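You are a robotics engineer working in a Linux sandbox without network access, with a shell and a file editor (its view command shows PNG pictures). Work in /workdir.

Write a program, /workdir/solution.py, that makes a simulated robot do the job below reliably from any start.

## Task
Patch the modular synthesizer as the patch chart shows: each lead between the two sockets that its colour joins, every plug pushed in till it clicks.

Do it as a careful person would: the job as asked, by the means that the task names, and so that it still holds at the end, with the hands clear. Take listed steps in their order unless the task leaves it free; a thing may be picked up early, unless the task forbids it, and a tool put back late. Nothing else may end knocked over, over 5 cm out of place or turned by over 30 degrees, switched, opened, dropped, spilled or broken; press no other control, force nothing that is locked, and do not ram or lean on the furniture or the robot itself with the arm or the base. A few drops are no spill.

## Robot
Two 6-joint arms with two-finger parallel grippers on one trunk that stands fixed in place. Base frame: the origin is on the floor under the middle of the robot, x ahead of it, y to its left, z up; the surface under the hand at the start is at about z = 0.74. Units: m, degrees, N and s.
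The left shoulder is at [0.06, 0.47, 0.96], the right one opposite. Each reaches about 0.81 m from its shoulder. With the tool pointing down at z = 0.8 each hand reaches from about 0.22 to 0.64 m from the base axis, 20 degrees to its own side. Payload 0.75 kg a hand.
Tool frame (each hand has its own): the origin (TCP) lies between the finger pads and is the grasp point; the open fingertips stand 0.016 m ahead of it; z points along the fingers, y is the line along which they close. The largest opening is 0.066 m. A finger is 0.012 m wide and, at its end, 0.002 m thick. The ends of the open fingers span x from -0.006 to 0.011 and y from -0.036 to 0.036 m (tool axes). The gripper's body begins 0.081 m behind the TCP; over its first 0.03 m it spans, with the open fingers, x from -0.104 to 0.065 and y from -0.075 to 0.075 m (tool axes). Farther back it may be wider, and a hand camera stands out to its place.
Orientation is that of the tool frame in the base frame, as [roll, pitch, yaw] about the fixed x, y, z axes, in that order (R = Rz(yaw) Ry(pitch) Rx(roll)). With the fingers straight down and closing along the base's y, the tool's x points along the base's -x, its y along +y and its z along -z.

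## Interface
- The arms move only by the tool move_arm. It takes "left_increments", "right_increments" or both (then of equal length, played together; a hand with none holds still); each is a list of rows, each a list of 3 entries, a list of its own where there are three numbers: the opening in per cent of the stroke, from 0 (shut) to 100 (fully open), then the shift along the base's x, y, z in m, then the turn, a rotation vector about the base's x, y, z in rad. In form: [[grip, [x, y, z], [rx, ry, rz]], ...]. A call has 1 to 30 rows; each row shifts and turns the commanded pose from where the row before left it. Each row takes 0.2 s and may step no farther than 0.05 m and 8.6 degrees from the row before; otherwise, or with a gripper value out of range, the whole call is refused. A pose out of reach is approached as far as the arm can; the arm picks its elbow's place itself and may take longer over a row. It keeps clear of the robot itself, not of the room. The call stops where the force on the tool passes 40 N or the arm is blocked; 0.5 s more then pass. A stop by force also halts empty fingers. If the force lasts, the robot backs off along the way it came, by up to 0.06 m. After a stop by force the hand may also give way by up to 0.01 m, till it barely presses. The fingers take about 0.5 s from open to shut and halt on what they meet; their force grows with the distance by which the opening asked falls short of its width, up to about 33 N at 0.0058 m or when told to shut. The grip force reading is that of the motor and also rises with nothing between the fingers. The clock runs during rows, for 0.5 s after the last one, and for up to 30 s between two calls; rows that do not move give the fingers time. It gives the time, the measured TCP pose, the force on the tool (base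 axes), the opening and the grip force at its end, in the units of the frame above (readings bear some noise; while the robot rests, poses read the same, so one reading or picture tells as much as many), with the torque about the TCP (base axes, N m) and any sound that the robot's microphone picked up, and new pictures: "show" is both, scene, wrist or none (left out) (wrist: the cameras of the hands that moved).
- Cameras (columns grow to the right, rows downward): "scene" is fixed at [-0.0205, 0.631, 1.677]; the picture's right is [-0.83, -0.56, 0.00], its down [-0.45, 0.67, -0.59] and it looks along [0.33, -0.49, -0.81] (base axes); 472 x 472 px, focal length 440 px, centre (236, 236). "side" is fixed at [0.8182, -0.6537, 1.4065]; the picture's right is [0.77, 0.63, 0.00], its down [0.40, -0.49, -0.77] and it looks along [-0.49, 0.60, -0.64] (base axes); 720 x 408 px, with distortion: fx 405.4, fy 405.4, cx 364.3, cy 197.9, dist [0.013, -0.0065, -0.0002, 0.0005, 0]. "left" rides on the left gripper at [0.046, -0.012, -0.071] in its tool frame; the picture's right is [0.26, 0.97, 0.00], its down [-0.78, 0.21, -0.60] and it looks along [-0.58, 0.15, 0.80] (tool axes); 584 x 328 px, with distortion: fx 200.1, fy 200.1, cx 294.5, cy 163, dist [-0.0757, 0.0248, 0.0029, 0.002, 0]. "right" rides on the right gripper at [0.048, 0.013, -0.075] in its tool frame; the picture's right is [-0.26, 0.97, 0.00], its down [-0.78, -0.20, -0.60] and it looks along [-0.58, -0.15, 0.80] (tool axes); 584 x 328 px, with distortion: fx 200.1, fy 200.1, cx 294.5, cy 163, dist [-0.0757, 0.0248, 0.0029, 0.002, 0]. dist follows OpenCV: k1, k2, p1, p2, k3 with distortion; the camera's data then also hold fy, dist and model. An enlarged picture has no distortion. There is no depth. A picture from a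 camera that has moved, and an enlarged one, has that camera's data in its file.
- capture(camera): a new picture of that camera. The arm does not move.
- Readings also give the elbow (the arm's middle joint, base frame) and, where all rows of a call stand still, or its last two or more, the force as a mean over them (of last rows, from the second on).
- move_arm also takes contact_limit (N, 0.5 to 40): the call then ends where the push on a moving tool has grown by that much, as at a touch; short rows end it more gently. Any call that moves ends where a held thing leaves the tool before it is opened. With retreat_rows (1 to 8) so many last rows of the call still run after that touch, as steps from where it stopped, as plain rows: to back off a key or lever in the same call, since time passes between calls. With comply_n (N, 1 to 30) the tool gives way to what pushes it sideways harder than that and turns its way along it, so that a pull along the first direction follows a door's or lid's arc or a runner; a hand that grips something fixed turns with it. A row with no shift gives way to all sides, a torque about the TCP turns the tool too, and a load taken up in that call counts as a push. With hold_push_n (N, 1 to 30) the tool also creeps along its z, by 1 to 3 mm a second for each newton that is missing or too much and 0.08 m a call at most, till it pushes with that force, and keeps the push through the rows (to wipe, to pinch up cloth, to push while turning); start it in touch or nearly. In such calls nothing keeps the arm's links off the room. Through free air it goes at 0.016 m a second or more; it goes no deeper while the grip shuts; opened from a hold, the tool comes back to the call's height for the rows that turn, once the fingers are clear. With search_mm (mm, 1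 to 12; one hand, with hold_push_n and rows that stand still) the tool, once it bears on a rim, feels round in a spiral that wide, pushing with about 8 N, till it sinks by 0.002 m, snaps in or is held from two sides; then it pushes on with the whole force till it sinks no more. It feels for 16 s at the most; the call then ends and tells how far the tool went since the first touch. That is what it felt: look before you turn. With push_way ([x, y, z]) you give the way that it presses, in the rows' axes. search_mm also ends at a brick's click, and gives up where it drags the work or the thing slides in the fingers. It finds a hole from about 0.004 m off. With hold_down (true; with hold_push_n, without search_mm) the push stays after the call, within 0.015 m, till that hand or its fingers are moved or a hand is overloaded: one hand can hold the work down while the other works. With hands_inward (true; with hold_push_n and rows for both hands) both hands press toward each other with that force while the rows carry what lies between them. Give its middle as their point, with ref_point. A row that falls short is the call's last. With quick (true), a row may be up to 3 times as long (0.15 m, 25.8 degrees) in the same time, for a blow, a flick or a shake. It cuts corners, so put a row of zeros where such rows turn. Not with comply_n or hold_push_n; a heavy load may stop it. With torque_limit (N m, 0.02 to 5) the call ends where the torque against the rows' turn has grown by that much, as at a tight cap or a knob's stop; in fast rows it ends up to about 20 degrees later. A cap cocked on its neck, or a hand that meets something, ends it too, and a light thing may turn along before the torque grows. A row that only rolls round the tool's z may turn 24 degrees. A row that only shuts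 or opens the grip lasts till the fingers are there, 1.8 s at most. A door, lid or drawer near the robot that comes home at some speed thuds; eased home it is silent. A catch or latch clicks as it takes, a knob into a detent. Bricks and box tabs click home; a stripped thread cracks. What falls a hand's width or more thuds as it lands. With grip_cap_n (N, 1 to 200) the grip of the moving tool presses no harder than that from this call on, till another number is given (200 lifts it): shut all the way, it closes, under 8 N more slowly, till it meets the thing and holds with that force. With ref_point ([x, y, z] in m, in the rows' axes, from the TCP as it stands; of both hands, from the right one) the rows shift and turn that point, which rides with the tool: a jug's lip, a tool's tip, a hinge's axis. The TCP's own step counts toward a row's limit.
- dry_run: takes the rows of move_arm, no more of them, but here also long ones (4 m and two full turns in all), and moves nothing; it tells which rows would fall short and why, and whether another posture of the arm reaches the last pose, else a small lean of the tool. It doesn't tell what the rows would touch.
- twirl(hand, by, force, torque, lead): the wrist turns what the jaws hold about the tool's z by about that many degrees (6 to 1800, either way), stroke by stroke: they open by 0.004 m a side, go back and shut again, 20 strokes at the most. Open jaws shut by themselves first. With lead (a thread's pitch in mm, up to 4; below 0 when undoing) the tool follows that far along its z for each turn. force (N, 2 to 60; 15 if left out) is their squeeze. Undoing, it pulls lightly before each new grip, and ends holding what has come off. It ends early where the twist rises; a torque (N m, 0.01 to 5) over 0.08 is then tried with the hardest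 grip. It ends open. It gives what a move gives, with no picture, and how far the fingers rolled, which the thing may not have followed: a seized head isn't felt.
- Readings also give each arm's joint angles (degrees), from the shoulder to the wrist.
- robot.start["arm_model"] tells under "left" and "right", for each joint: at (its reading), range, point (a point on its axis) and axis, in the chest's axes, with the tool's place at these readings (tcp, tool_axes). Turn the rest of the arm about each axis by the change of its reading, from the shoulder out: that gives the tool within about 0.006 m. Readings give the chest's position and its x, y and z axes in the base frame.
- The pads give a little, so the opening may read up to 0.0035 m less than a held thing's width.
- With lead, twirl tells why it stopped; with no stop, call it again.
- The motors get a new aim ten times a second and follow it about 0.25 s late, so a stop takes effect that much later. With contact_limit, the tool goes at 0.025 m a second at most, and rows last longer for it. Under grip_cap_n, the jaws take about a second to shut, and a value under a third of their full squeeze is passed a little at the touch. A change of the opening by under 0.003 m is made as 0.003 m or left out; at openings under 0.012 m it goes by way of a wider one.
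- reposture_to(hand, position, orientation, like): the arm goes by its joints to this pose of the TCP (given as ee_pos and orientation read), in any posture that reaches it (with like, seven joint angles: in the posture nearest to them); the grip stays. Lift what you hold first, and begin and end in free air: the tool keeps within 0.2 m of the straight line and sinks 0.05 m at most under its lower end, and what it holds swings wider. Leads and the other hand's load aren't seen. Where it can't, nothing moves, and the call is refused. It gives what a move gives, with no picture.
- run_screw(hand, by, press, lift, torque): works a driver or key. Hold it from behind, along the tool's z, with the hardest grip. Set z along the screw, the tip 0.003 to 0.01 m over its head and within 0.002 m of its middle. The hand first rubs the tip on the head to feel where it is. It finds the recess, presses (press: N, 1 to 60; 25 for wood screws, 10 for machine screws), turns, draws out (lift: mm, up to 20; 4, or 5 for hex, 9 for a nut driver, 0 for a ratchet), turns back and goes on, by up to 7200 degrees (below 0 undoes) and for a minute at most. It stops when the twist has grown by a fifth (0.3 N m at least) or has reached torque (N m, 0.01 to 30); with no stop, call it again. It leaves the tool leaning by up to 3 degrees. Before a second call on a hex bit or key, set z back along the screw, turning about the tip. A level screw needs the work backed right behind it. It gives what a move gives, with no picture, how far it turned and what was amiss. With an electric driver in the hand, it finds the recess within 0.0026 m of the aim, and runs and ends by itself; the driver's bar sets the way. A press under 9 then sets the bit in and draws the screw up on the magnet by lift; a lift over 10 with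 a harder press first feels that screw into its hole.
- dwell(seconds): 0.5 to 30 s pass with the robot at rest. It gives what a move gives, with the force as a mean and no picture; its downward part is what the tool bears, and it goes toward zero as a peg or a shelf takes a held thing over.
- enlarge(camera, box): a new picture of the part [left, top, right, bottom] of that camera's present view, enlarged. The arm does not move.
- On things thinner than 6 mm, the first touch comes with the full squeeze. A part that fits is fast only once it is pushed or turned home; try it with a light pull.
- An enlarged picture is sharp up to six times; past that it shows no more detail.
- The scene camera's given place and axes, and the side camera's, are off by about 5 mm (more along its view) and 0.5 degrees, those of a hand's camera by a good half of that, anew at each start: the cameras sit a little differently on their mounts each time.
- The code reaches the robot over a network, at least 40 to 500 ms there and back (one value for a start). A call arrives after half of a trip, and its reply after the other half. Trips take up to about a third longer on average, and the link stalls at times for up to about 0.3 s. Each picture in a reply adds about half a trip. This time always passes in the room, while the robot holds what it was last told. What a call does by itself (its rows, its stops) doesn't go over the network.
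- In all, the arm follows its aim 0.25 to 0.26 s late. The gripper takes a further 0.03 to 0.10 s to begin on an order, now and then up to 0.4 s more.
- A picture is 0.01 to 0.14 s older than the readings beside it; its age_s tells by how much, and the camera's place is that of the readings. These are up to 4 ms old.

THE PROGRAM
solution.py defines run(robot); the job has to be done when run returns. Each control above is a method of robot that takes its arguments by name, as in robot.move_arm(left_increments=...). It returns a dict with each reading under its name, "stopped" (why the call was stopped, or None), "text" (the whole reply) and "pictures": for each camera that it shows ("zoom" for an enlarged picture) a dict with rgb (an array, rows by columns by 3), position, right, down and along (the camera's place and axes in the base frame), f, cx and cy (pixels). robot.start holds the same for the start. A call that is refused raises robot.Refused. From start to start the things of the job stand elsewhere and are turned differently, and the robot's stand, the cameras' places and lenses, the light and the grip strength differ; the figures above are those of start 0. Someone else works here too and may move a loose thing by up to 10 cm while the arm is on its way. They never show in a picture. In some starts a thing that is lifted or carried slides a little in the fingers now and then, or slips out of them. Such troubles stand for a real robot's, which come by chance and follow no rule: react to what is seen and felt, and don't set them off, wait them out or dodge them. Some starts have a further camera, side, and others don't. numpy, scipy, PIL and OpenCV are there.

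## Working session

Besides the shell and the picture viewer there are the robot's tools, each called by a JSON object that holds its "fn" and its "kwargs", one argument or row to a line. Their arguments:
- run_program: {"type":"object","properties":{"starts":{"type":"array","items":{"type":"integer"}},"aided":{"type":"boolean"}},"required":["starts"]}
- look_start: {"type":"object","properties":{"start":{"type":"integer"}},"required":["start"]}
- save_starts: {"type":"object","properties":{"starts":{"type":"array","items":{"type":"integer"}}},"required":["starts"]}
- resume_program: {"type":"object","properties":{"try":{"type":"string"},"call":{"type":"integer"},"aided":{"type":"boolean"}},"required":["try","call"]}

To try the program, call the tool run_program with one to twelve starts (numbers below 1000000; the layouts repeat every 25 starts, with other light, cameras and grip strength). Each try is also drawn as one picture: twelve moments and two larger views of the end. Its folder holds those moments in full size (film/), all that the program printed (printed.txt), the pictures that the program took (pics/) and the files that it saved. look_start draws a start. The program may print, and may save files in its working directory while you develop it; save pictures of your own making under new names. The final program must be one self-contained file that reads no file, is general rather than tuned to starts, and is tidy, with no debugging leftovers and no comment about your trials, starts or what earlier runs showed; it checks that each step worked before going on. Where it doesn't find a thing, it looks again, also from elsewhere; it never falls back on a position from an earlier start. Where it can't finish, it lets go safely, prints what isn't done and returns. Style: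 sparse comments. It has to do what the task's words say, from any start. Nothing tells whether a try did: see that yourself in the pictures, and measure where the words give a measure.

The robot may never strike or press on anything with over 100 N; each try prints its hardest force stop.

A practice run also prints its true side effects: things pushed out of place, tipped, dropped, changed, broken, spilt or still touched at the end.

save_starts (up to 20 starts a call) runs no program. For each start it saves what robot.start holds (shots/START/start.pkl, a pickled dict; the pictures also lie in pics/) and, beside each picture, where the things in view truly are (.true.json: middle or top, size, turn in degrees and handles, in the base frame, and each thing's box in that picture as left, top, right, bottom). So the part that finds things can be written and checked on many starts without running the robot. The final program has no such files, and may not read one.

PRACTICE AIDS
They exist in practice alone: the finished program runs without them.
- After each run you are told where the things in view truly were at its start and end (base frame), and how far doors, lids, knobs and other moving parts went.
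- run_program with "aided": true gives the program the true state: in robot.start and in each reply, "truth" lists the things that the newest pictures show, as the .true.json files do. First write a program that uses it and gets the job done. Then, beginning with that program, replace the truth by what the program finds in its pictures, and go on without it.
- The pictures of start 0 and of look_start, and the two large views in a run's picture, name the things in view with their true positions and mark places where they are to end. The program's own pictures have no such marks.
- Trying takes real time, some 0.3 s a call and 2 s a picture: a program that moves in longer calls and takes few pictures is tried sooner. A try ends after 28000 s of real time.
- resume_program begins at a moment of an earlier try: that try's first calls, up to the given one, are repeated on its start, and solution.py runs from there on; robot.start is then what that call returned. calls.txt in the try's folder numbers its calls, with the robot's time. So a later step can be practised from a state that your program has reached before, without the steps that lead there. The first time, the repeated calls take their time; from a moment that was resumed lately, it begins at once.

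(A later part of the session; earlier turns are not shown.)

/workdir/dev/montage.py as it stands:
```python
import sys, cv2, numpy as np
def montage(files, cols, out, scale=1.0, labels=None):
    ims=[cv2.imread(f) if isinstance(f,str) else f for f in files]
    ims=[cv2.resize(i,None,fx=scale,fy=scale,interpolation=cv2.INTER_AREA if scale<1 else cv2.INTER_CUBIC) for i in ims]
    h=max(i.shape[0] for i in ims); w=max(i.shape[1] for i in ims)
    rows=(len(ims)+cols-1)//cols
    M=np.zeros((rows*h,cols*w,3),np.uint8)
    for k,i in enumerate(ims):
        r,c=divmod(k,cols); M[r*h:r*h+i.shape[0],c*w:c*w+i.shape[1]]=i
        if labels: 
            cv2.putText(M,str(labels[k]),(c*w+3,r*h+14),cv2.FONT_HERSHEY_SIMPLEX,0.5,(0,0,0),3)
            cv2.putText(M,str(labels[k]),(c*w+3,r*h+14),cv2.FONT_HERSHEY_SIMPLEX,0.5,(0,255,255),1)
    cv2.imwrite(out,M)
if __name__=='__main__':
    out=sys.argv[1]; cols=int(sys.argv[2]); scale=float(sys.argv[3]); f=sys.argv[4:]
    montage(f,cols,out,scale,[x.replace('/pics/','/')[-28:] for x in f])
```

View /workdir/view/m1.png

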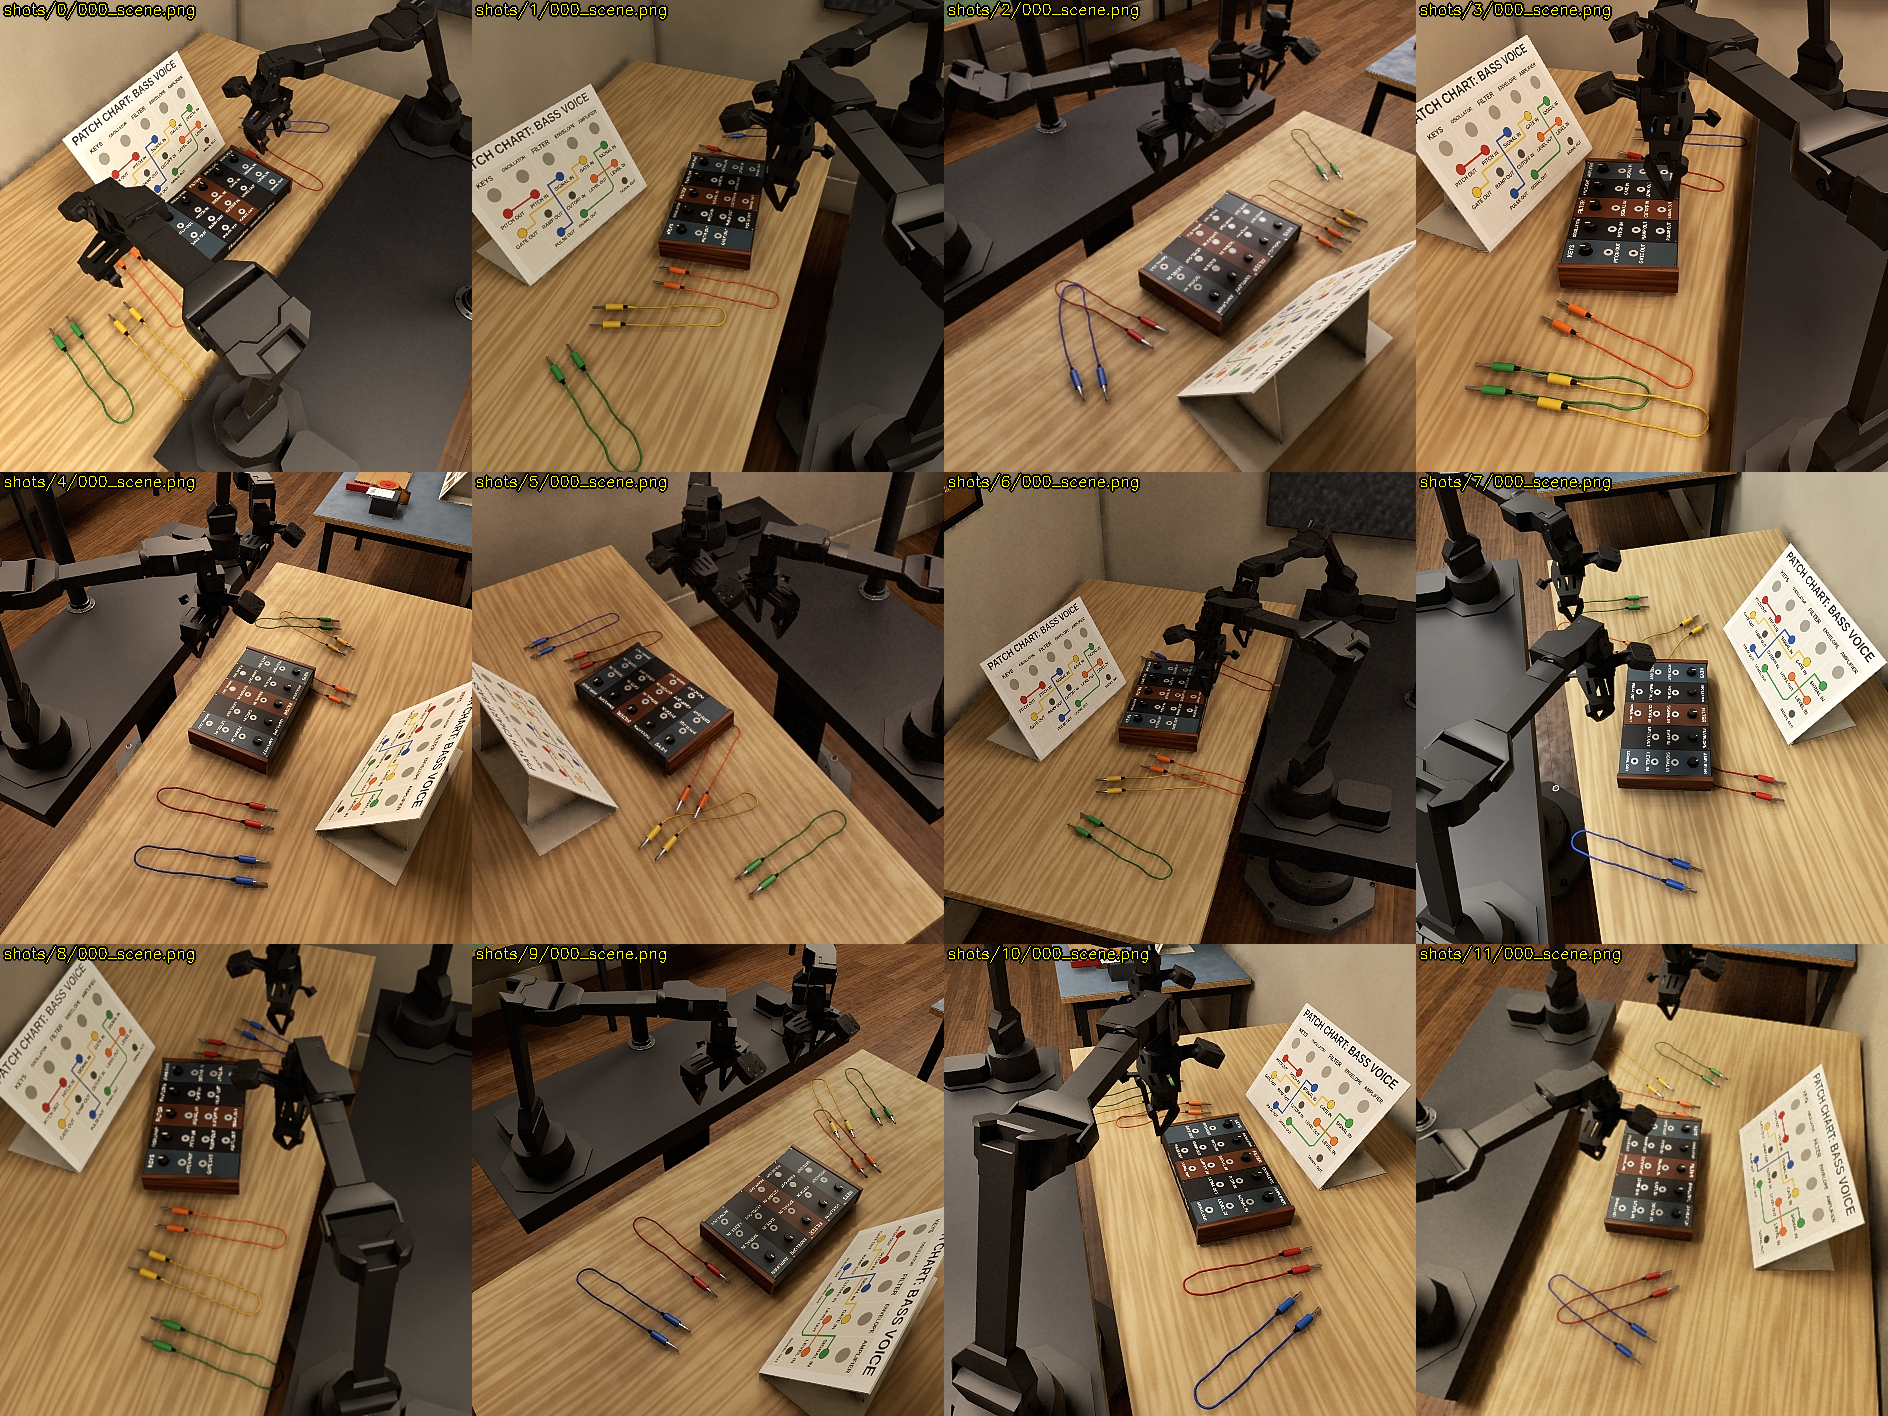

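View /workdir/view/m2.png

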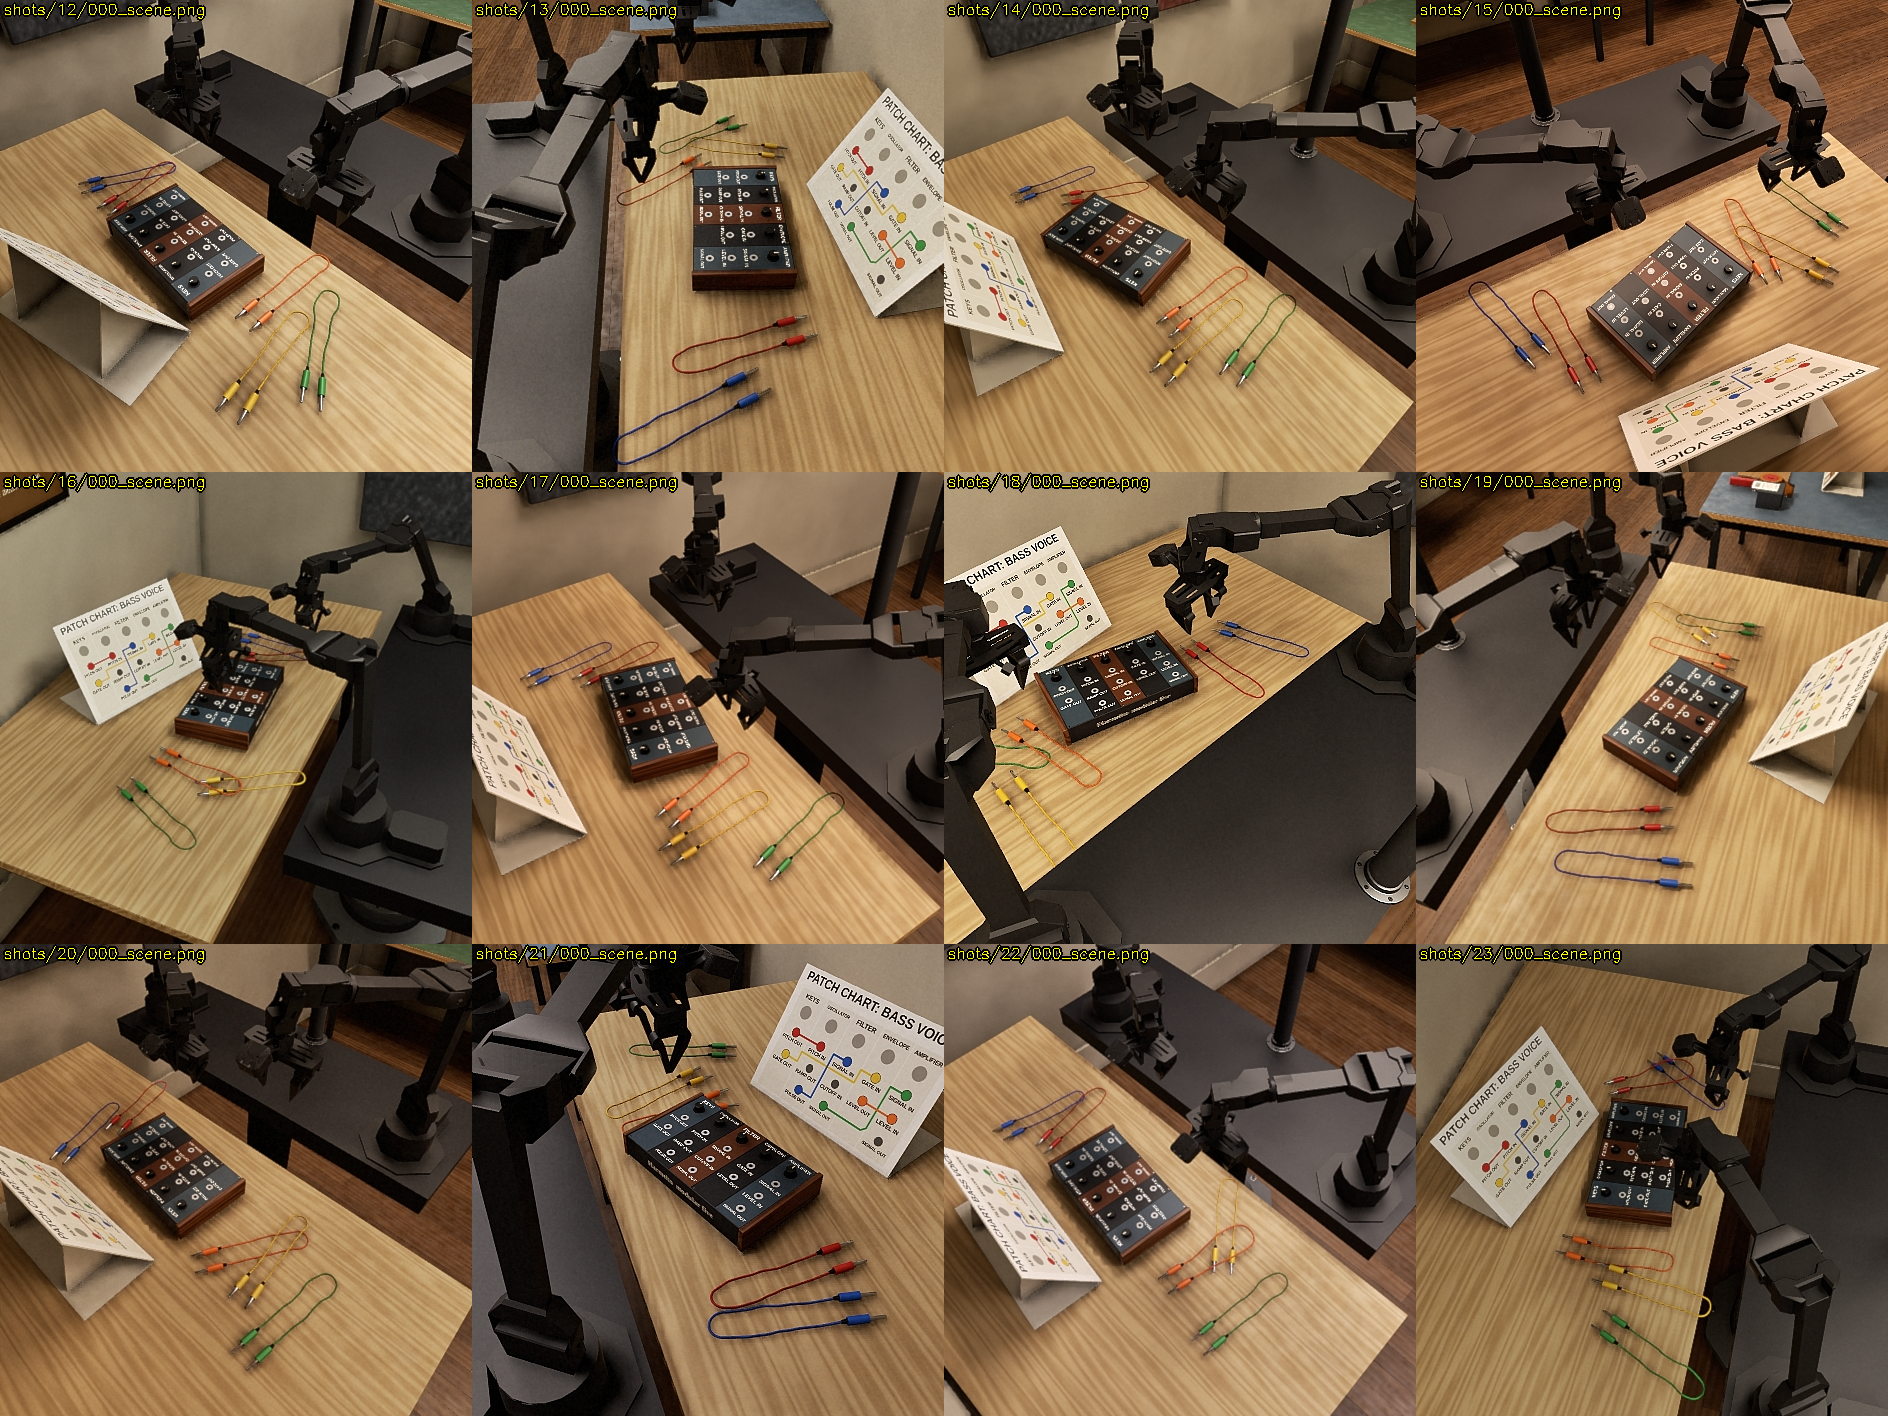

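```bash
cd /workdir; cat > dev/truths.py <<'EOF'
import json, glob, pickle, numpy as np
def things(s):
    out={}
    for f in glob.glob(f'/workdir/shots/{s}/pics/*.true.json'):
        for t in json.load(open(f))['things']:
            out[(t['name'],tuple(t.get('centre',t.get('top',[0]))))]=t
    return out
if __name__=='__main__':
    names=set()
    for s in range(25):
        T=things(s); st=pickle.load(open(f'/workdir/shots/{s}/start.pkl','rb'))
        print('start',s,list(st['pictures']),st['left_ee_pos'],st['right_ee_pos'],st['chest position'], st['arm_model']['left']['point'][1], 'f',st['pictures']['left']['f'],st['pictures']['left']['rgb'].shape)
        for k in sorted(T):
            t=T[k]; names.add(k[0])
            if 'lead' in k[0]: continue
            print('    ',k,t.get('yaw'),t.get('tilt'),t.get('size') if 'plug' not in k[0] else '')
    print(names)
EOF
python3 dev/truths.py
```

```text
start 0 ['scene', 'right', 'left', 'side'] [0.3715, 0.3916, 0.999] [0.3468, -0.0586, 0.9732] [-0.0002, -0.0001, 0.96] [0.06, 0.47, 0.0] f 200.1 (328, 584, 3)
     ('blue synthesizer plug', (0.549, -0.302, 0.747)) 119.0 90 
     ('blue synthesizer plug', (0.57, -0.341, 0.747)) 119.0 90 
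     ('green synthesizer plug', (0.518, 0.491, 0.747)) 76.0 90 
     ('green synthesizer plug', (0.529, 0.534, 0.747)) 76.0 90 
     ('modular amplifier knob', (0.481, -0.109, 0.807)) None None None
     ('orange synthesizer plug', (0.549, 0.259, 0.747)) 74.0 90 
     ('orange synthesizer plug', (0.561, 0.301, 0.747)) 74.0 90 
     ('red synthesizer plug', (0.484, -0.249, 0.747)) 83.0 90 
     ('red synthesizer plug', (0.489, -0.205, 0.747)) 83.0 90 
     ('yellow synthesizer plug', (0.431, 0.389, 0.747)) 79.0 90 
     ('yellow synthesizer plug', (0.44, 0.432, 0.747)) 79.0 90 
start 1 ['scene', 'right', 'left', 'side'] [0.3083, 0.1744, 1.0776] [0.3337, -0.1132, 0.9748] [0.0001, 0.0001, 0.9599] [0.06, 0.47, 0.0] f 200.1 (328, 584, 3)
     ('blue synthesizer plug', (0.569, -0.421, 0.747)) 115.0 90 
     ('blue synthesizer plug', (0.587, -0.461, 0.747)) 115.0 90 
     ('green synthesizer plug', (0.629, 0.418, 0.747)) 59.0 90 
     ('green synthesizer plug', (0.652, 0.456, 0.747)) 59.0 90 
     ('modular synthesizer', (0.502, -0.073, 0.771)) -81.0 0 [0.354, 0.216, 0.062]
     ('orange synthesizer plug', (0.529, 0.19, 0.747)) 96.0 90 
     ('orange synthesizer plug', (0.534, 0.146, 0.747)) 96.0 90 
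     ('red synthesizer plug', (0.618, -0.336, 0.747)) 87.0 90 
     ('red synthesizer plug', (0.62, -0.292, 0.747)) 87.0 90 
     ('yellow synthesizer plug', (0.607, 0.33, 0.747)) 111.0 90 
     ('yellow synthesizer plug', (0.623, 0.289, 0.747)) 111.0 90 
start 2 ['scene', 'right', 'left', 'side'] [0.3412, 0.2413, 1.0515] [0.3468, -0.0579, 1.0088] [0.0001, 0.0001, 0.96] [0.06, 0.47, 0.0] f 200.1 (328, 584, 3)
     ('blue synthesizer plug', (0.455, -0.426, 0.747)) 71.0 90 
     ('blue synthesizer plug', (0.487, -0.391, 0.747)) 62.0 90 
     ('green synthesizer plug', (0.452, 0.464, 0.747)) 56.0 90 
     ('green synthesizer plug', (0.476, 0.501, 0.747)) 56.0 90 
     ('modular synthesizer', (0.459, -0.001, 0.771)) -85.0 0 [0.354, 0.216, 0.062]
     ('orange synthesizer plug', (0.612, 0.266, 0.747)) 90.0 90 
     ('orange synthesizer plug', (0.613, 0.222, 0.747)) 90.0 90 
     ('red synthesizer plug', (0.465, -0.238, 0.747)) 103.0 90 
     ('red synthesizer plug', (0.468, -0.28, 0.747)) 96.0 90 
     ('yellow synthesizer plug', (0.608, 0.359, 0.747)) 92.0 90 
     ('yellow synthesizer plug', (0.609, 0.315, 0.747)) 92.0 90 
start 3 ['scene', 'right', 'left', 'side'] [0.3035, 0.1834, 1.0674] [0.3352, -0.1076, 1.0363] [0.0002, 0.0, 0.96] [0.06, 0.47, 0.0] f 200.1 (328, 584, 3)
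     ('blue synthesizer plug', (0.448, -0.428, 0.747)) 94.0 90 
     ('blue synthesizer plug', (0.451, -0.472, 0.747)) 94.0 90 
     ('green synthesizer plug', (0.552, 0.344, 0.747)) 94.0 90 
     ('green synthesizer plug', (0.555, 0.3, 0.747)) 94.0 90 
     ('modular filter knob', (0.486, -0.067, 0.807)) None None None
     ('orange synthesizer plug', (0.47, 0.158, 0.747)) 69.0 90 
     ('orange synthesizer plug', (0.485, 0.199, 0.747)) 69.0 90 
     ('red synthesizer plug', (0.473, -0.347, 0.747)) 74.0 90 
     ('red synthesizer plug', (0.485, -0.305, 0.747)) 74.0 90 
     ('yellow synthesizer plug', (0.459, 0.306, 0.747)) 88.0 90 
     ('yellow synthesizer plug', (0.461, 0.35, 0.747)) 88.0 90 
start 4 ['scene', 'right', 'left', 'side'] [0.3309, 0.1239, 1.0299] [0.3617, -0.2088, 1.056] [-0.0001, -0.0002, 0.9601] [0.06, 0.47, 0.0] f 200.1 (328, 584, 3)
     ('blue synthesizer plug', (0.591, -0.478, 0.747)) 107.0 90 
     ('blue synthesizer plug', (0.604, -0.52, 0.747)) 107.0 90 
     ('green synthesizer plug', (0.502, 0.373, 0.748)) 106.0 89 
     ('green synthesizer plug', (0.52, 0.334, 0.747)) 108.0 90 
     ('modular amplifier knob', (0.495, -0.227, 0.807)) None None None
     ('orange synthesizer plug', (0.633, 0.035, 0.747)) 82.0 90 
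     ('orange synthesizer plug', (0.639, 0.079, 0.747)) 82.0 90 
     ('red synthesizer plug', (0.563, -0.357, 0.747)) 101.0 90 
     ('red synthesizer plug', (0.571, -0.401, 0.747)) 101.0 90 
     ('yellow synthesizer plug', (0.567, 0.239, 0.747)) 71.0 90 
     ('yellow synthesizer plug', (0.584, 0.279, 0.747)) 68.0 90 
start 5 ['scene', 'right', 'left', 'side'] [0.3104, 0.1713, 1.0809] [0.3424, -0.0818, 1.0165] [0.0001, 0.0, 0.9601] [0.06, 0.47, 0.0] f 200.1 (328, 584, 3)
     ('blue synthesizer plug', (0.657, -0.367, 0.747)) 93.0 90 
     ('blue synthesizer plug', (0.659, -0.411, 0.747)) 93.0 90 
     ('green synthesizer plug', (0.543, 0.515, 0.747)) 95.0 90 
     ('green synthesizer plug', (0.546, 0.471, 0.747)) 95.0 90 
     ('modular synthesizer', (0.504, -0.012, 0.771)) -77.0 0 [0.354, 0.216, 0.062]
     ('orange synthesizer plug', (0.551, 0.288, 0.747)) 124.0 90 
     ('orange synthesizer plug', (0.576, 0.252, 0.747)) 124.0 90 
     ('red synthesizer plug', (0.586, -0.3, 0.747)) 87.0 90 
     ('red synthesizer plug', (0.589, -0.255, 0.747)) 87.0 90 
     ('yellow synthesizer plug', (0.666, 0.337, 0.747)) 112.0 90 
     ('yellow synthesizer plug', (0.682, 0.296, 0.747)) 112.0 90 
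start 6 ['scene', 'right', 'left', 'side'] [0.3121, 0.333, 1.0187] [0.2858, 0.0178, 0.9729] [0.0001, -0.0001, 0.9602] [0.06, 0.47, 0.0] f 200.1 (328, 584, 3)
     ('blue synthesizer plug', (0.601, -0.163, 0.747)) 63.0 90 
     ('blue synthesizer plug', (0.621, -0.124, 0.747)) 63.0 90 
     ('green synthesizer plug', (0.537, 0.579, 0.747)) 70.0 90 
     ('green synthesizer plug', (0.552, 0.621, 0.747)) 70.0 90 
     ('modular synthesizer', (0.482, 0.107, 0.771)) -84.0 0 [0.354, 0.216, 0.062]
     ('orange synthesizer plug', (0.444, 0.324, 0.747)) 84.0 90 
     ('orange synthesizer plug', (0.449, 0.368, 0.748)) 86.0 89 
     ('red synthesizer plug', (0.429, -0.189, 0.747)) 69.0 90 
     ('red synthesizer plug', (0.445, -0.148, 0.747)) 69.0 90 
     ('yellow synthesizer plug', (0.529, 0.477, 0.747)) 112.0 90 
     ('yellow synthesizer plug', (0.546, 0.436, 0.747)) 112.0 90 
start 7 ['scene', 'right', 'left', 'side'] [0.3273, 0.1349, 1.023] [0.3367, -0.1034, 0.9746] [0.0001, -0.0001, 0.9601] [0.06, 0.47, 0.0] f 200.1 (328, 584, 3)
     ('blue synthesizer plug', (0.432, -0.432, 0.747)) 59.0 90 
     ('blue synthesizer plug', (0.455, -0.395, 0.747)) 59.0 90 
     ('green synthesizer plug', (0.515, 0.394, 0.747)) 83.0 90 
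     ('green synthesizer plug', (0.521, 0.438, 0.747)) 83.0 90 
     ('modular synthesizer', (0.498, -0.048, 0.771)) -105.0 0 [0.354, 0.216, 0.062]
     ('orange synthesizer plug', (0.447, 0.204, 0.747)) 52.0 90 
     ('orange synthesizer plug', (0.474, 0.239, 0.747)) 52.0 90 
     ('red synthesizer plug', (0.68, -0.29, 0.747)) 63.0 90 
     ('red synthesizer plug', (0.7, -0.25, 0.747)) 63.0 90 
     ('yellow synthesizer plug', (0.657, 0.302, 0.747)) 114.0 90 
     ('yellow synthesizer plug', (0.675, 0.261, 0.747)) 114.0 90 
start 8 ['scene', 'right', 'left', 'side'] [0.2778, 0.0805, 1.0573] [0.3584, -0.2143, 1.0452] [0.0001, -0.0002, 0.9598] [0.06, 0.47, 0.0] f 200.1 (328, 584, 3)
     ('blue synthesizer plug', (0.486, -0.479, 0.747)) 72.0 90 
     ('blue synthesizer plug', (0.494, -0.438, 0.748)) 71.0 89 
     ('green synthesizer plug', (0.436, 0.373, 0.747)) 85.0 90 
     ('green synthesizer plug', (0.44, 0.416, 0.747)) 85.0 90 
     ('modular synthesizer', (0.519, -0.103, 0.771)) -78.0 0 [0.354, 0.216, 0.062]
     ('orange synthesizer plug', (0.498, 0.166, 0.747)) 95.0 90 
     ('orange synthesizer plug', (0.502, 0.122, 0.747)) 95.0 90 
     ('red synthesizer plug', (0.573, -0.343, 0.747)) 95.0 90 
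     ('red synthesizer plug', (0.574, -0.388, 0.747)) 92.0 90 
     ('yellow synthesizer plug', (0.514, 0.237, 0.747)) 84.0 90 
     ('yellow synthesizer plug', (0.518, 0.281, 0.747)) 84.0 90 
start 9 ['scene', 'right', 'left', 'side'] [0.3266, 0.1364, 1.0063] [0.3177, -0.1555, 1.0437] [-0.0001, -0.0, 0.9601] [0.06, 0.47, 0.0] f 200.1 (328, 584, 3)
     ('blue synthesizer plug', (0.557, -0.466, 0.747)) 107.0 90 
     ('blue synthesizer plug', (0.57, -0.508, 0.747)) 107.0 90 
     ('green synthesizer plug', (0.458, 0.378, 0.747)) 61.0 90 
     ('green synthesizer plug', (0.479, 0.416, 0.747)) 61.0 90 
     ('modular keys knob', (0.573, 0.03, 0.807)) None None None
     ('orange synthesizer plug', (0.548, 0.173, 0.747)) 71.0 90 
     ('orange synthesizer plug', (0.56, 0.216, 0.747)) 71.0 90 
     ('red synthesizer plug', (0.529, -0.325, 0.747)) 97.0 90 
     ('red synthesizer plug', (0.535, -0.369, 0.747)) 97.0 90 
     ('yellow synthesizer plug', (0.413, 0.238, 0.748)) 60.0 89 
     ('yellow synthesizer plug', (0.438, 0.277, 0.747)) 58.0 90 
start 10 ['scene', 'right', 'left', 'side'] [0.3878, 0.242, 1.0276] [0.3434, -0.0791, 1.0231] [-0.0, 0.0001, 0.9602] [0.06, 0.47, 0.0] f 200.1 (328, 584, 3)
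     ('blue synthesizer plug', (0.533, -0.352, 0.747)) 115.0 90 
     ('blue synthesizer plug', (0.552, -0.391, 0.747)) 115.0 90 
     ('green synthesizer plug', (0.492, 0.478, 0.747)) 105.0 90 
     ('green synthesizer plug', (0.503, 0.436, 0.747)) 105.0 90 
     ('modular keys knob', (0.573, 0.132, 0.807)) None None None
     ('orange synthesizer plug', (0.537, 0.274, 0.747)) 71.0 90 
     ('orange synthesizer plug', (0.551, 0.316, 0.747)) 71.0 90 
     ('red synthesizer plug', (0.597, -0.289, 0.747)) 90.0 90 
     ('red synthesizer plug', (0.597, -0.245, 0.747)) 90.0 90 
     ('yellow synthesizer plug', (0.428, 0.368, 0.747)) 97.0 90 
     ('yellow synthesizer plug', (0.434, 0.325, 0.747)) 97.0 90 
start 11 ['scene', 'right', 'left', 'side'] [0.4209, 0.3184, 1.0616] [0.3452, -0.0638, 0.9736] [0.0, 0.0001, 0.9602] [0.06, 0.47, 0.0] f 200.1 (328, 584, 3)
     ('blue synthesizer plug', (0.484, -0.437, 0.747)) 68.0 90 
     ('blue synthesizer plug', (0.505, -0.388, 0.748)) 70.0 89 
     ('green synthesizer plug', (0.537, 0.402, 0.747)) 61.0 90 
     ('green synthesizer plug', (0.558, 0.44, 0.747)) 61.0 90 
     ('modular synthesizer', (0.449, 0.014, 0.771)) -85.0 0 [0.354, 0.216, 0.062]
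     ('orange synthesizer plug', (0.485, 0.246, 0.747)) 85.0 90 
     ('orange synthesizer plug', (0.488, 0.29, 0.747)) 85.0 90 
     ('red synthesizer plug', (0.508, -0.253, 0.747)) 118.0 90 
     ('red synthesizer plug', (0.534, -0.288, 0.747)) 123.0 90 
     ('yellow synthesizer plug', (0.376, 0.321, 0.747)) 55.0 90 
     ('yellow synthesizer plug', (0.401, 0.358, 0.747)) 55.0 90 
start 12 ['scene', 'right', 'left', 'side'] [0.3975, 0.362, 1.0209] [0.3483, -0.0484, 0.9733] [0.0001, 0.0001, 0.96] [0.06, 0.47, 0.0] f 200.1 (328, 584, 3)
     ('blue synthesizer plug', (0.517, -0.355, 0.747)) 70.0 90 
     ('blue synthesizer plug', (0.531, -0.315, 0.747)) 74.0 90 
     ('green synthesizer plug', (0.539, 0.518, 0.747)) 125.0 90 
     ('green synthesizer plug', (0.55, 0.485, 0.747)) 120.0 90 
     ('modular amplifier knob', (0.554, -0.083, 0.807)) None None None
     ('orange synthesizer plug', (0.504, 0.327, 0.747)) 90.0 90 
     ('orange synthesizer plug', (0.505, 0.283, 0.747)) 90.0 90 
     ('red synthesizer plug', (0.526, -0.199, 0.747)) 100.0 90 
     ('red synthesizer plug', (0.533, -0.241, 0.747)) 94.0 90 
     ('yellow synthesizer plug', (0.66, 0.441, 0.747)) 105.0 90 
     ('yellow synthesizer plug', (0.672, 0.398, 0.747)) 99.0 90 
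start 13 ['scene', 'right', 'left', 'side'] [0.381, 0.3586, 1.0744] [0.2876, -0.0048, 1.0452] [-0.0001, 0.0001, 0.96] [0.06, 0.47, 0.0] f 200.1 (328, 584, 3)
     ('blue synthesizer plug', (0.429, -0.262, 0.747)) 111.0 90 
     ('blue synthesizer plug', (0.445, -0.303, 0.747)) 111.0 90 
     ('green synthesizer plug', (0.513, 0.582, 0.747)) 120.0 90 
     ('green synthesizer plug', (0.54, 0.537, 0.747)) 107.0 90 
     ('modular keys knob', (0.554, 0.233, 0.807)) None None None
     ('orange synthesizer plug', (0.391, 0.393, 0.747)) 123.0 90 
     ('orange synthesizer plug', (0.415, 0.356, 0.747)) 123.0 90 
     ('red synthesizer plug', (0.547, -0.154, 0.747)) 101.0 90 
     ('red synthesizer plug', (0.555, -0.198, 0.747)) 101.0 90 
     ('yellow synthesizer plug', (0.619, 0.383, 0.747)) 72.0 90 
     ('yellow synthesizer plug', (0.635, 0.425, 0.747)) 70.0 90 
start 14 ['scene', 'right', 'left', 'side'] [0.3268, 0.1358, 0.998] [0.3251, -0.1382, 1.0581] [-0.0001, -0.0001, 0.96] [0.06, 0.47, 0.0] f 200.1 (328, 584, 3)
     ('blue synthesizer plug', (0.558, -0.512, 0.747)) 86.0 90 
     ('blue synthesizer plug', (0.561, -0.468, 0.747)) 86.0 90 
     ('green synthesizer plug', (0.439, 0.386, 0.747)) 102.0 90 
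     ('green synthesizer plug', (0.448, 0.343, 0.747)) 102.0 90 
     ('modular keys knob', (0.483, 0.048, 0.807)) None None None
     ('orange synthesizer plug', (0.478, 0.163, 0.747)) 90.0 90 
     ('orange synthesizer plug', (0.478, 0.207, 0.747)) 94.0 90 
     ('red synthesizer plug', (0.438, -0.394, 0.747)) 67.0 90 
     ('red synthesizer plug', (0.455, -0.353, 0.747)) 67.0 90 
     ('yellow synthesizer plug', (0.557, 0.289, 0.747)) 100.0 90 
     ('yellow synthesizer plug', (0.563, 0.246, 0.747)) 97.0 90 
start 15 ['scene', 'right', 'left', 'side'] [0.454, 0.3242, 1.0015] [0.349, -0.0434, 1.0129] [0.0, -0.0002, 0.9601] [0.06, 0.47, 0.0] f 200.1 (328, 584, 3)
     ('blue synthesizer plug', (0.418, -0.284, 0.747)) 106.0 90 
     ('blue synthesizer plug', (0.431, -0.326, 0.747)) 106.0 90 
     ('green synthesizer plug', (0.496, 0.564, 0.747)) 100.0 90 
     ('green synthesizer plug', (0.504, 0.521, 0.747)) 100.0 90 
     ('modular keys knob', (0.497, 0.182, 0.807)) None None None
     ('orange synthesizer plug', (0.522, 0.275, 0.748)) 82.0 90 
     ('orange synthesizer plug', (0.532, 0.319, 0.748)) 74.0 89 
     ('red synthesizer plug', (0.531, -0.202, 0.747)) 94.0 90 
     ('red synthesizer plug', (0.533, -0.247, 0.747)) 94.0 90 
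     ('yellow synthesizer plug', (0.588, 0.436, 0.747)) 112.0 90 
     ('yellow synthesizer plug', (0.608, 0.397, 0.747)) 117.0 90 
start 16 ['scene', 'right', 'left', 'side'] [0.4277, 0.3475, 1.0519] [0.3466, -0.0573, 0.9736] [0.0001, -0.0002, 0.96] [0.06, 0.47, 0.0] f 200.1 (328, 584, 3)
     ('blue synthesizer plug', (0.638, -0.337, 0.747)) 92.0 90 
     ('blue synthesizer plug', (0.652, -0.295, 0.747)) 91.0 90 
     ('green synthesizer plug', (0.617, 0.466, 0.747)) 65.0 90 
     ('green synthesizer plug', (0.635, 0.506, 0.747)) 65.0 90 
     ('modular synthesizer', (0.532, 0.063, 0.771)) -86.0 0 [0.354, 0.216, 0.062]
     ('orange synthesizer plug', (0.604, 0.32, 0.747)) 81.0 90 
     ('orange synthesizer plug', (0.611, 0.364, 0.747)) 81.0 90 
     ('red synthesizer plug', (0.589, -0.182, 0.747)) 118.0 90 
     ('red synthesizer plug', (0.605, -0.22, 0.747)) 112.0 90 
     ('yellow synthesizer plug', (0.434, 0.417, 0.747)) 124.0 90 
     ('yellow synthesizer plug', (0.458, 0.38, 0.747)) 124.0 90 
start 17 ['scene', 'right', 'left', 'side'] [0.3817, 0.1679, 0.9743] [0.2662, -0.1129, 1.0602] [-0.0002, 0.0001, 0.96] [0.06, 0.47, 0.0] f 200.1 (328, 584, 3)
     ('blue synthesizer plug', (0.635, -0.426, 0.747)) 97.0 90 
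     ('blue synthesizer plug', (0.64, -0.469, 0.747)) 97.0 90 
     ('green synthesizer plug', (0.428, 0.41, 0.747)) 103.0 90 
     ('green synthesizer plug', (0.438, 0.367, 0.747)) 103.0 90 
     ('modular keys knob', (0.528, 0.008, 0.807)) None None None
     ('orange synthesizer plug', (0.539, 0.187, 0.747)) 103.0 90 
     ('orange synthesizer plug', (0.549, 0.144, 0.747)) 103.0 90 
     ('red synthesizer plug', (0.51, -0.346, 0.747)) 98.0 90 
     ('red synthesizer plug', (0.516, -0.39, 0.747)) 98.0 90 
     ('yellow synthesizer plug', (0.58, 0.273, 0.747)) 94.0 90 
     ('yellow synthesizer plug', (0.583, 0.229, 0.747)) 94.0 90 
start 18 ['scene', 'right', 'left', 'side'] [0.4328, 0.2968, 0.999] [0.3357, -0.107, 1.0017] [0.0, 0.0, 0.96] [0.06, 0.47, 0.0] f 200.1 (328, 584, 3)
     ('blue synthesizer plug', (0.48, -0.367, 0.747)) 111.0 90 
     ('blue synthesizer plug', (0.496, -0.408, 0.747)) 111.0 90 
     ('green synthesizer plug', (0.619, 0.429, 0.747)) 129.0 90 
     ('green synthesizer plug', (0.645, 0.394, 0.747)) 129.0 90 
     ('modular amplifier knob', (0.536, -0.135, 0.807)) None None None
     ('orange synthesizer plug', (0.555, 0.281, 0.748)) 104.0 89 
     ('orange synthesizer plug', (0.564, 0.236, 0.747)) 102.0 90 
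     ('red synthesizer plug', (0.485, -0.231, 0.747)) 91.0 90 
     ('red synthesizer plug', (0.486, -0.275, 0.747)) 91.0 90 
     ('yellow synthesizer plug', (0.432, 0.377, 0.747)) 90.0 90 
     ('yellow synthesizer plug', (0.433, 0.333, 0.747)) 90.0 90 
start 19 ['scene', 'right', 'left', 'side'] [0.3558, 0.2199, 1.0549] [0.2752, -0.0877, 1.0656] [0.0, -0.0001, 0.9602] [0.06, 0.47, 0.0] f 200.1 (328, 584, 3)
     ('blue synthesizer plug', (0.572, -0.358, 0.747)) 103.0 90 
     ('blue synthesizer plug', (0.582, -0.401, 0.747)) 103.0 90 
     ('green synthesizer plug', (0.584, 0.416, 0.747)) 94.0 90 
     ('green synthesizer plug', (0.584, 0.459, 0.747)) 94.0 90 
     ('modular amplifier knob', (0.494, -0.15, 0.807)) None None None
     ('orange synthesizer plug', (0.537, 0.241, 0.747)) 85.0 90 
     ('orange synthesizer plug', (0.541, 0.285, 0.747)) 85.0 90 
     ('red synthesizer plug', (0.497, -0.257, 0.747)) 110.0 90 
     ('red synthesizer plug', (0.513, -0.299, 0.747)) 110.0 90 
     ('yellow synthesizer plug', (0.443, 0.337, 0.747)) 63.0 90 
     ('yellow synthesizer plug', (0.46, 0.38, 0.748)) 61.0 89 
start 20 ['scene', 'right', 'left', 'side'] [0.375, 0.2805, 1.095] [0.3498, -0.03, 0.9731] [0.0, -0.0001, 0.96] [0.06, 0.47, 0.0] f 200.1 (328, 584, 3)
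     ('blue synthesizer plug', (0.642, -0.223, 0.747)) 109.0 90 
     ('blue synthesizer plug', (0.656, -0.264, 0.747)) 109.0 90 
     ('green synthesizer plug', (0.689, 0.488, 0.747)) 83.0 90 
     ('green synthesizer plug', (0.694, 0.531, 0.747)) 83.0 90 
     ('modular synthesizer', (0.496, 0.046, 0.771)) -95.0 0 [0.354, 0.216, 0.062]
     ('orange synthesizer plug', (0.6, 0.283, 0.747)) 61.0 90 
     ('orange synthesizer plug', (0.623, 0.322, 0.747)) 60.0 90 
     ('red synthesizer plug', (0.463, -0.208, 0.747)) 106.0 90 
     ('red synthesizer plug', (0.475, -0.251, 0.747)) 106.0 90 
     ('yellow synthesizer plug', (0.602, 0.437, 0.747)) 98.0 90 
     ('yellow synthesizer plug', (0.609, 0.396, 0.747)) 94.0 90 
start 21 ['scene', 'right', 'left', 'side'] [0.3313, 0.1228, 1.034] [0.3132, -0.1642, 1.0951] [0.0001, -0.0002, 0.9599] [0.06, 0.47, 0.0] f 200.1 (328, 584, 3)
     ('blue synthesizer plug', (0.531, -0.492, 0.747)) 77.0 90 
     ('blue synthesizer plug', (0.541, -0.449, 0.747)) 77.0 90 
     ('green synthesizer plug', (0.606, 0.31, 0.747)) 67.0 90 
     ('green synthesizer plug', (0.624, 0.35, 0.747)) 67.0 90 
     ('modular keys knob', (0.447, 0.05, 0.807)) None None None
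     ('orange synthesizer plug', (0.528, 0.106, 0.747)) -100.0 90 
     ('orange synthesizer plug', (0.528, 0.157, 0.747)) -77.0 90 
     ('red synthesizer plug', (0.562, -0.393, 0.747)) 90.0 90 
     ('red synthesizer plug', (0.562, -0.348, 0.747)) 90.0 90 
     ('yellow synthesizer plug', (0.498, 0.265, 0.747)) 107.0 90 
     ('yellow synthesizer plug', (0.512, 0.224, 0.747)) 100.0 90 
start 22 ['scene', 'right', 'left', 'side'] [0.35, 0.2285, 1.0271] [0.284, -0.0497, 1.0525] [-0.0001, -0.0002, 0.9602] [0.06, 0.47, 0.0] f 200.1 (328, 584, 3)
     ('blue synthesizer plug', (0.554, -0.363, 0.747)) 81.0 90 
     ('blue synthesizer plug', (0.558, -0.41, 0.747)) 79.0 90 
     ('green synthesizer plug', (0.585, 0.426, 0.747)) 84.0 90 
     ('green synthesizer plug', (0.59, 0.47, 0.747)) 84.0 90 
     ('modular keys knob', (0.558, 0.133, 0.807)) None None None
     ('orange synthesizer plug', (0.535, 0.266, 0.747)) 78.0 90 
     ('orange synthesizer plug', (0.544, 0.31, 0.747)) 78.0 90 
     ('red synthesizer plug', (0.5, -0.292, 0.747)) 102.0 90 
     ('red synthesizer plug', (0.5, -0.251, 0.747)) 98.0 90 
     ('yellow synthesizer plug', (0.406, 0.355, 0.747)) 128.0 90 
     ('yellow synthesizer plug', (0.433, 0.321, 0.747)) 128.0 90 
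start 23 ['scene', 'right', 'left', 'side'] [0.3295, 0.1285, 1.0035] [0.3197, -0.1503, 1.0172] [-0.0, -0.0, 0.9599] [0.06, 0.47, 0.0] f 200.1 (328, 584, 3)
     ('blue synthesizer plug', (0.518, -0.484, 0.747)) 59.0 90 
     ('blue synthesizer plug', (0.541, -0.446, 0.747)) 59.0 90 
     ('green synthesizer plug', (0.44, 0.342, 0.747)) 69.0 90 
     ('green synthesizer plug', (0.455, 0.382, 0.747)) 69.0 90 
     ('modular keys knob', (0.546, 0.054, 0.807)) None None None
     ('orange synthesizer plug', (0.59, 0.171, 0.747)) 87.0 90 
     ('orange synthesizer plug', (0.592, 0.215, 0.747)) 87.0 90 
     ('red synthesizer plug', (0.617, -0.322, 0.747)) 124.0 90 
     ('red synthesizer plug', (0.642, -0.359, 0.747)) 124.0 90 
     ('yellow synthesizer plug', (0.482, 0.223, 0.747)) 86.0 90 
     ('yellow synthesizer plug', (0.485, 0.266, 0.747)) 86.0 90 
start 24 ['scene', 'right', 'left', 'side'] [0.3346, 0.1135, 1.0247] [0.3194, -0.1522, 1.0436] [0.0, 0.0001, 0.9601] [0.06, 0.47, 0.0] f 200.1 (328, 584, 3)
     ('blue synthesizer plug', (0.411, -0.477, 0.747)) 68.0 90 
     ('blue synthesizer plug', (0.427, -0.436, 0.748)) 73.0 88 
     ('green synthesizer plug', (0.46, 0.415, 0.747)) 107.0 90 
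     ('green synthesizer plug', (0.473, 0.374, 0.747)) 107.0 90 
     ('modular keys knob', (0.516, 0.037, 0.807)) None None None
     ('orange synthesizer plug', (0.498, 0.171, 0.747)) 90.0 90 
     ('orange synthesizer plug', (0.498, 0.215, 0.747)) 90.0 90 
     ('red synthesizer plug', (0.513, -0.324, 0.747)) 109.0 90 
     ('red synthesizer plug', (0.526, -0.366, 0.747)) 106.0 90 
     ('yellow synthesizer plug', (0.595, 0.269, 0.747)) 117.0 90 
     ('yellow synthesizer plug', (0.615, 0.23, 0.747)) 117.0 90 
{'yellow synthesizer plug', 'modular keys knob', 'green synthesizer plug', 'blue synthesizer lead', 'orange synthesizer plug', 'red synthesizer lead', 'modular synthesizer', 'orange synthesizer lead', 'red synthesizer plug', 'green synthesizer lead', 'blue synthesizer plug', 'yellow synthesizer lead', 'modular amplifier knob', 'modular filter knob'}
```

```bash
cd /workdir; python3 dev/montage.py view/m3.png 2 1.6 shots/{0,1,2}/pics/000_{left,right}.png
```

```text
(no output)
```

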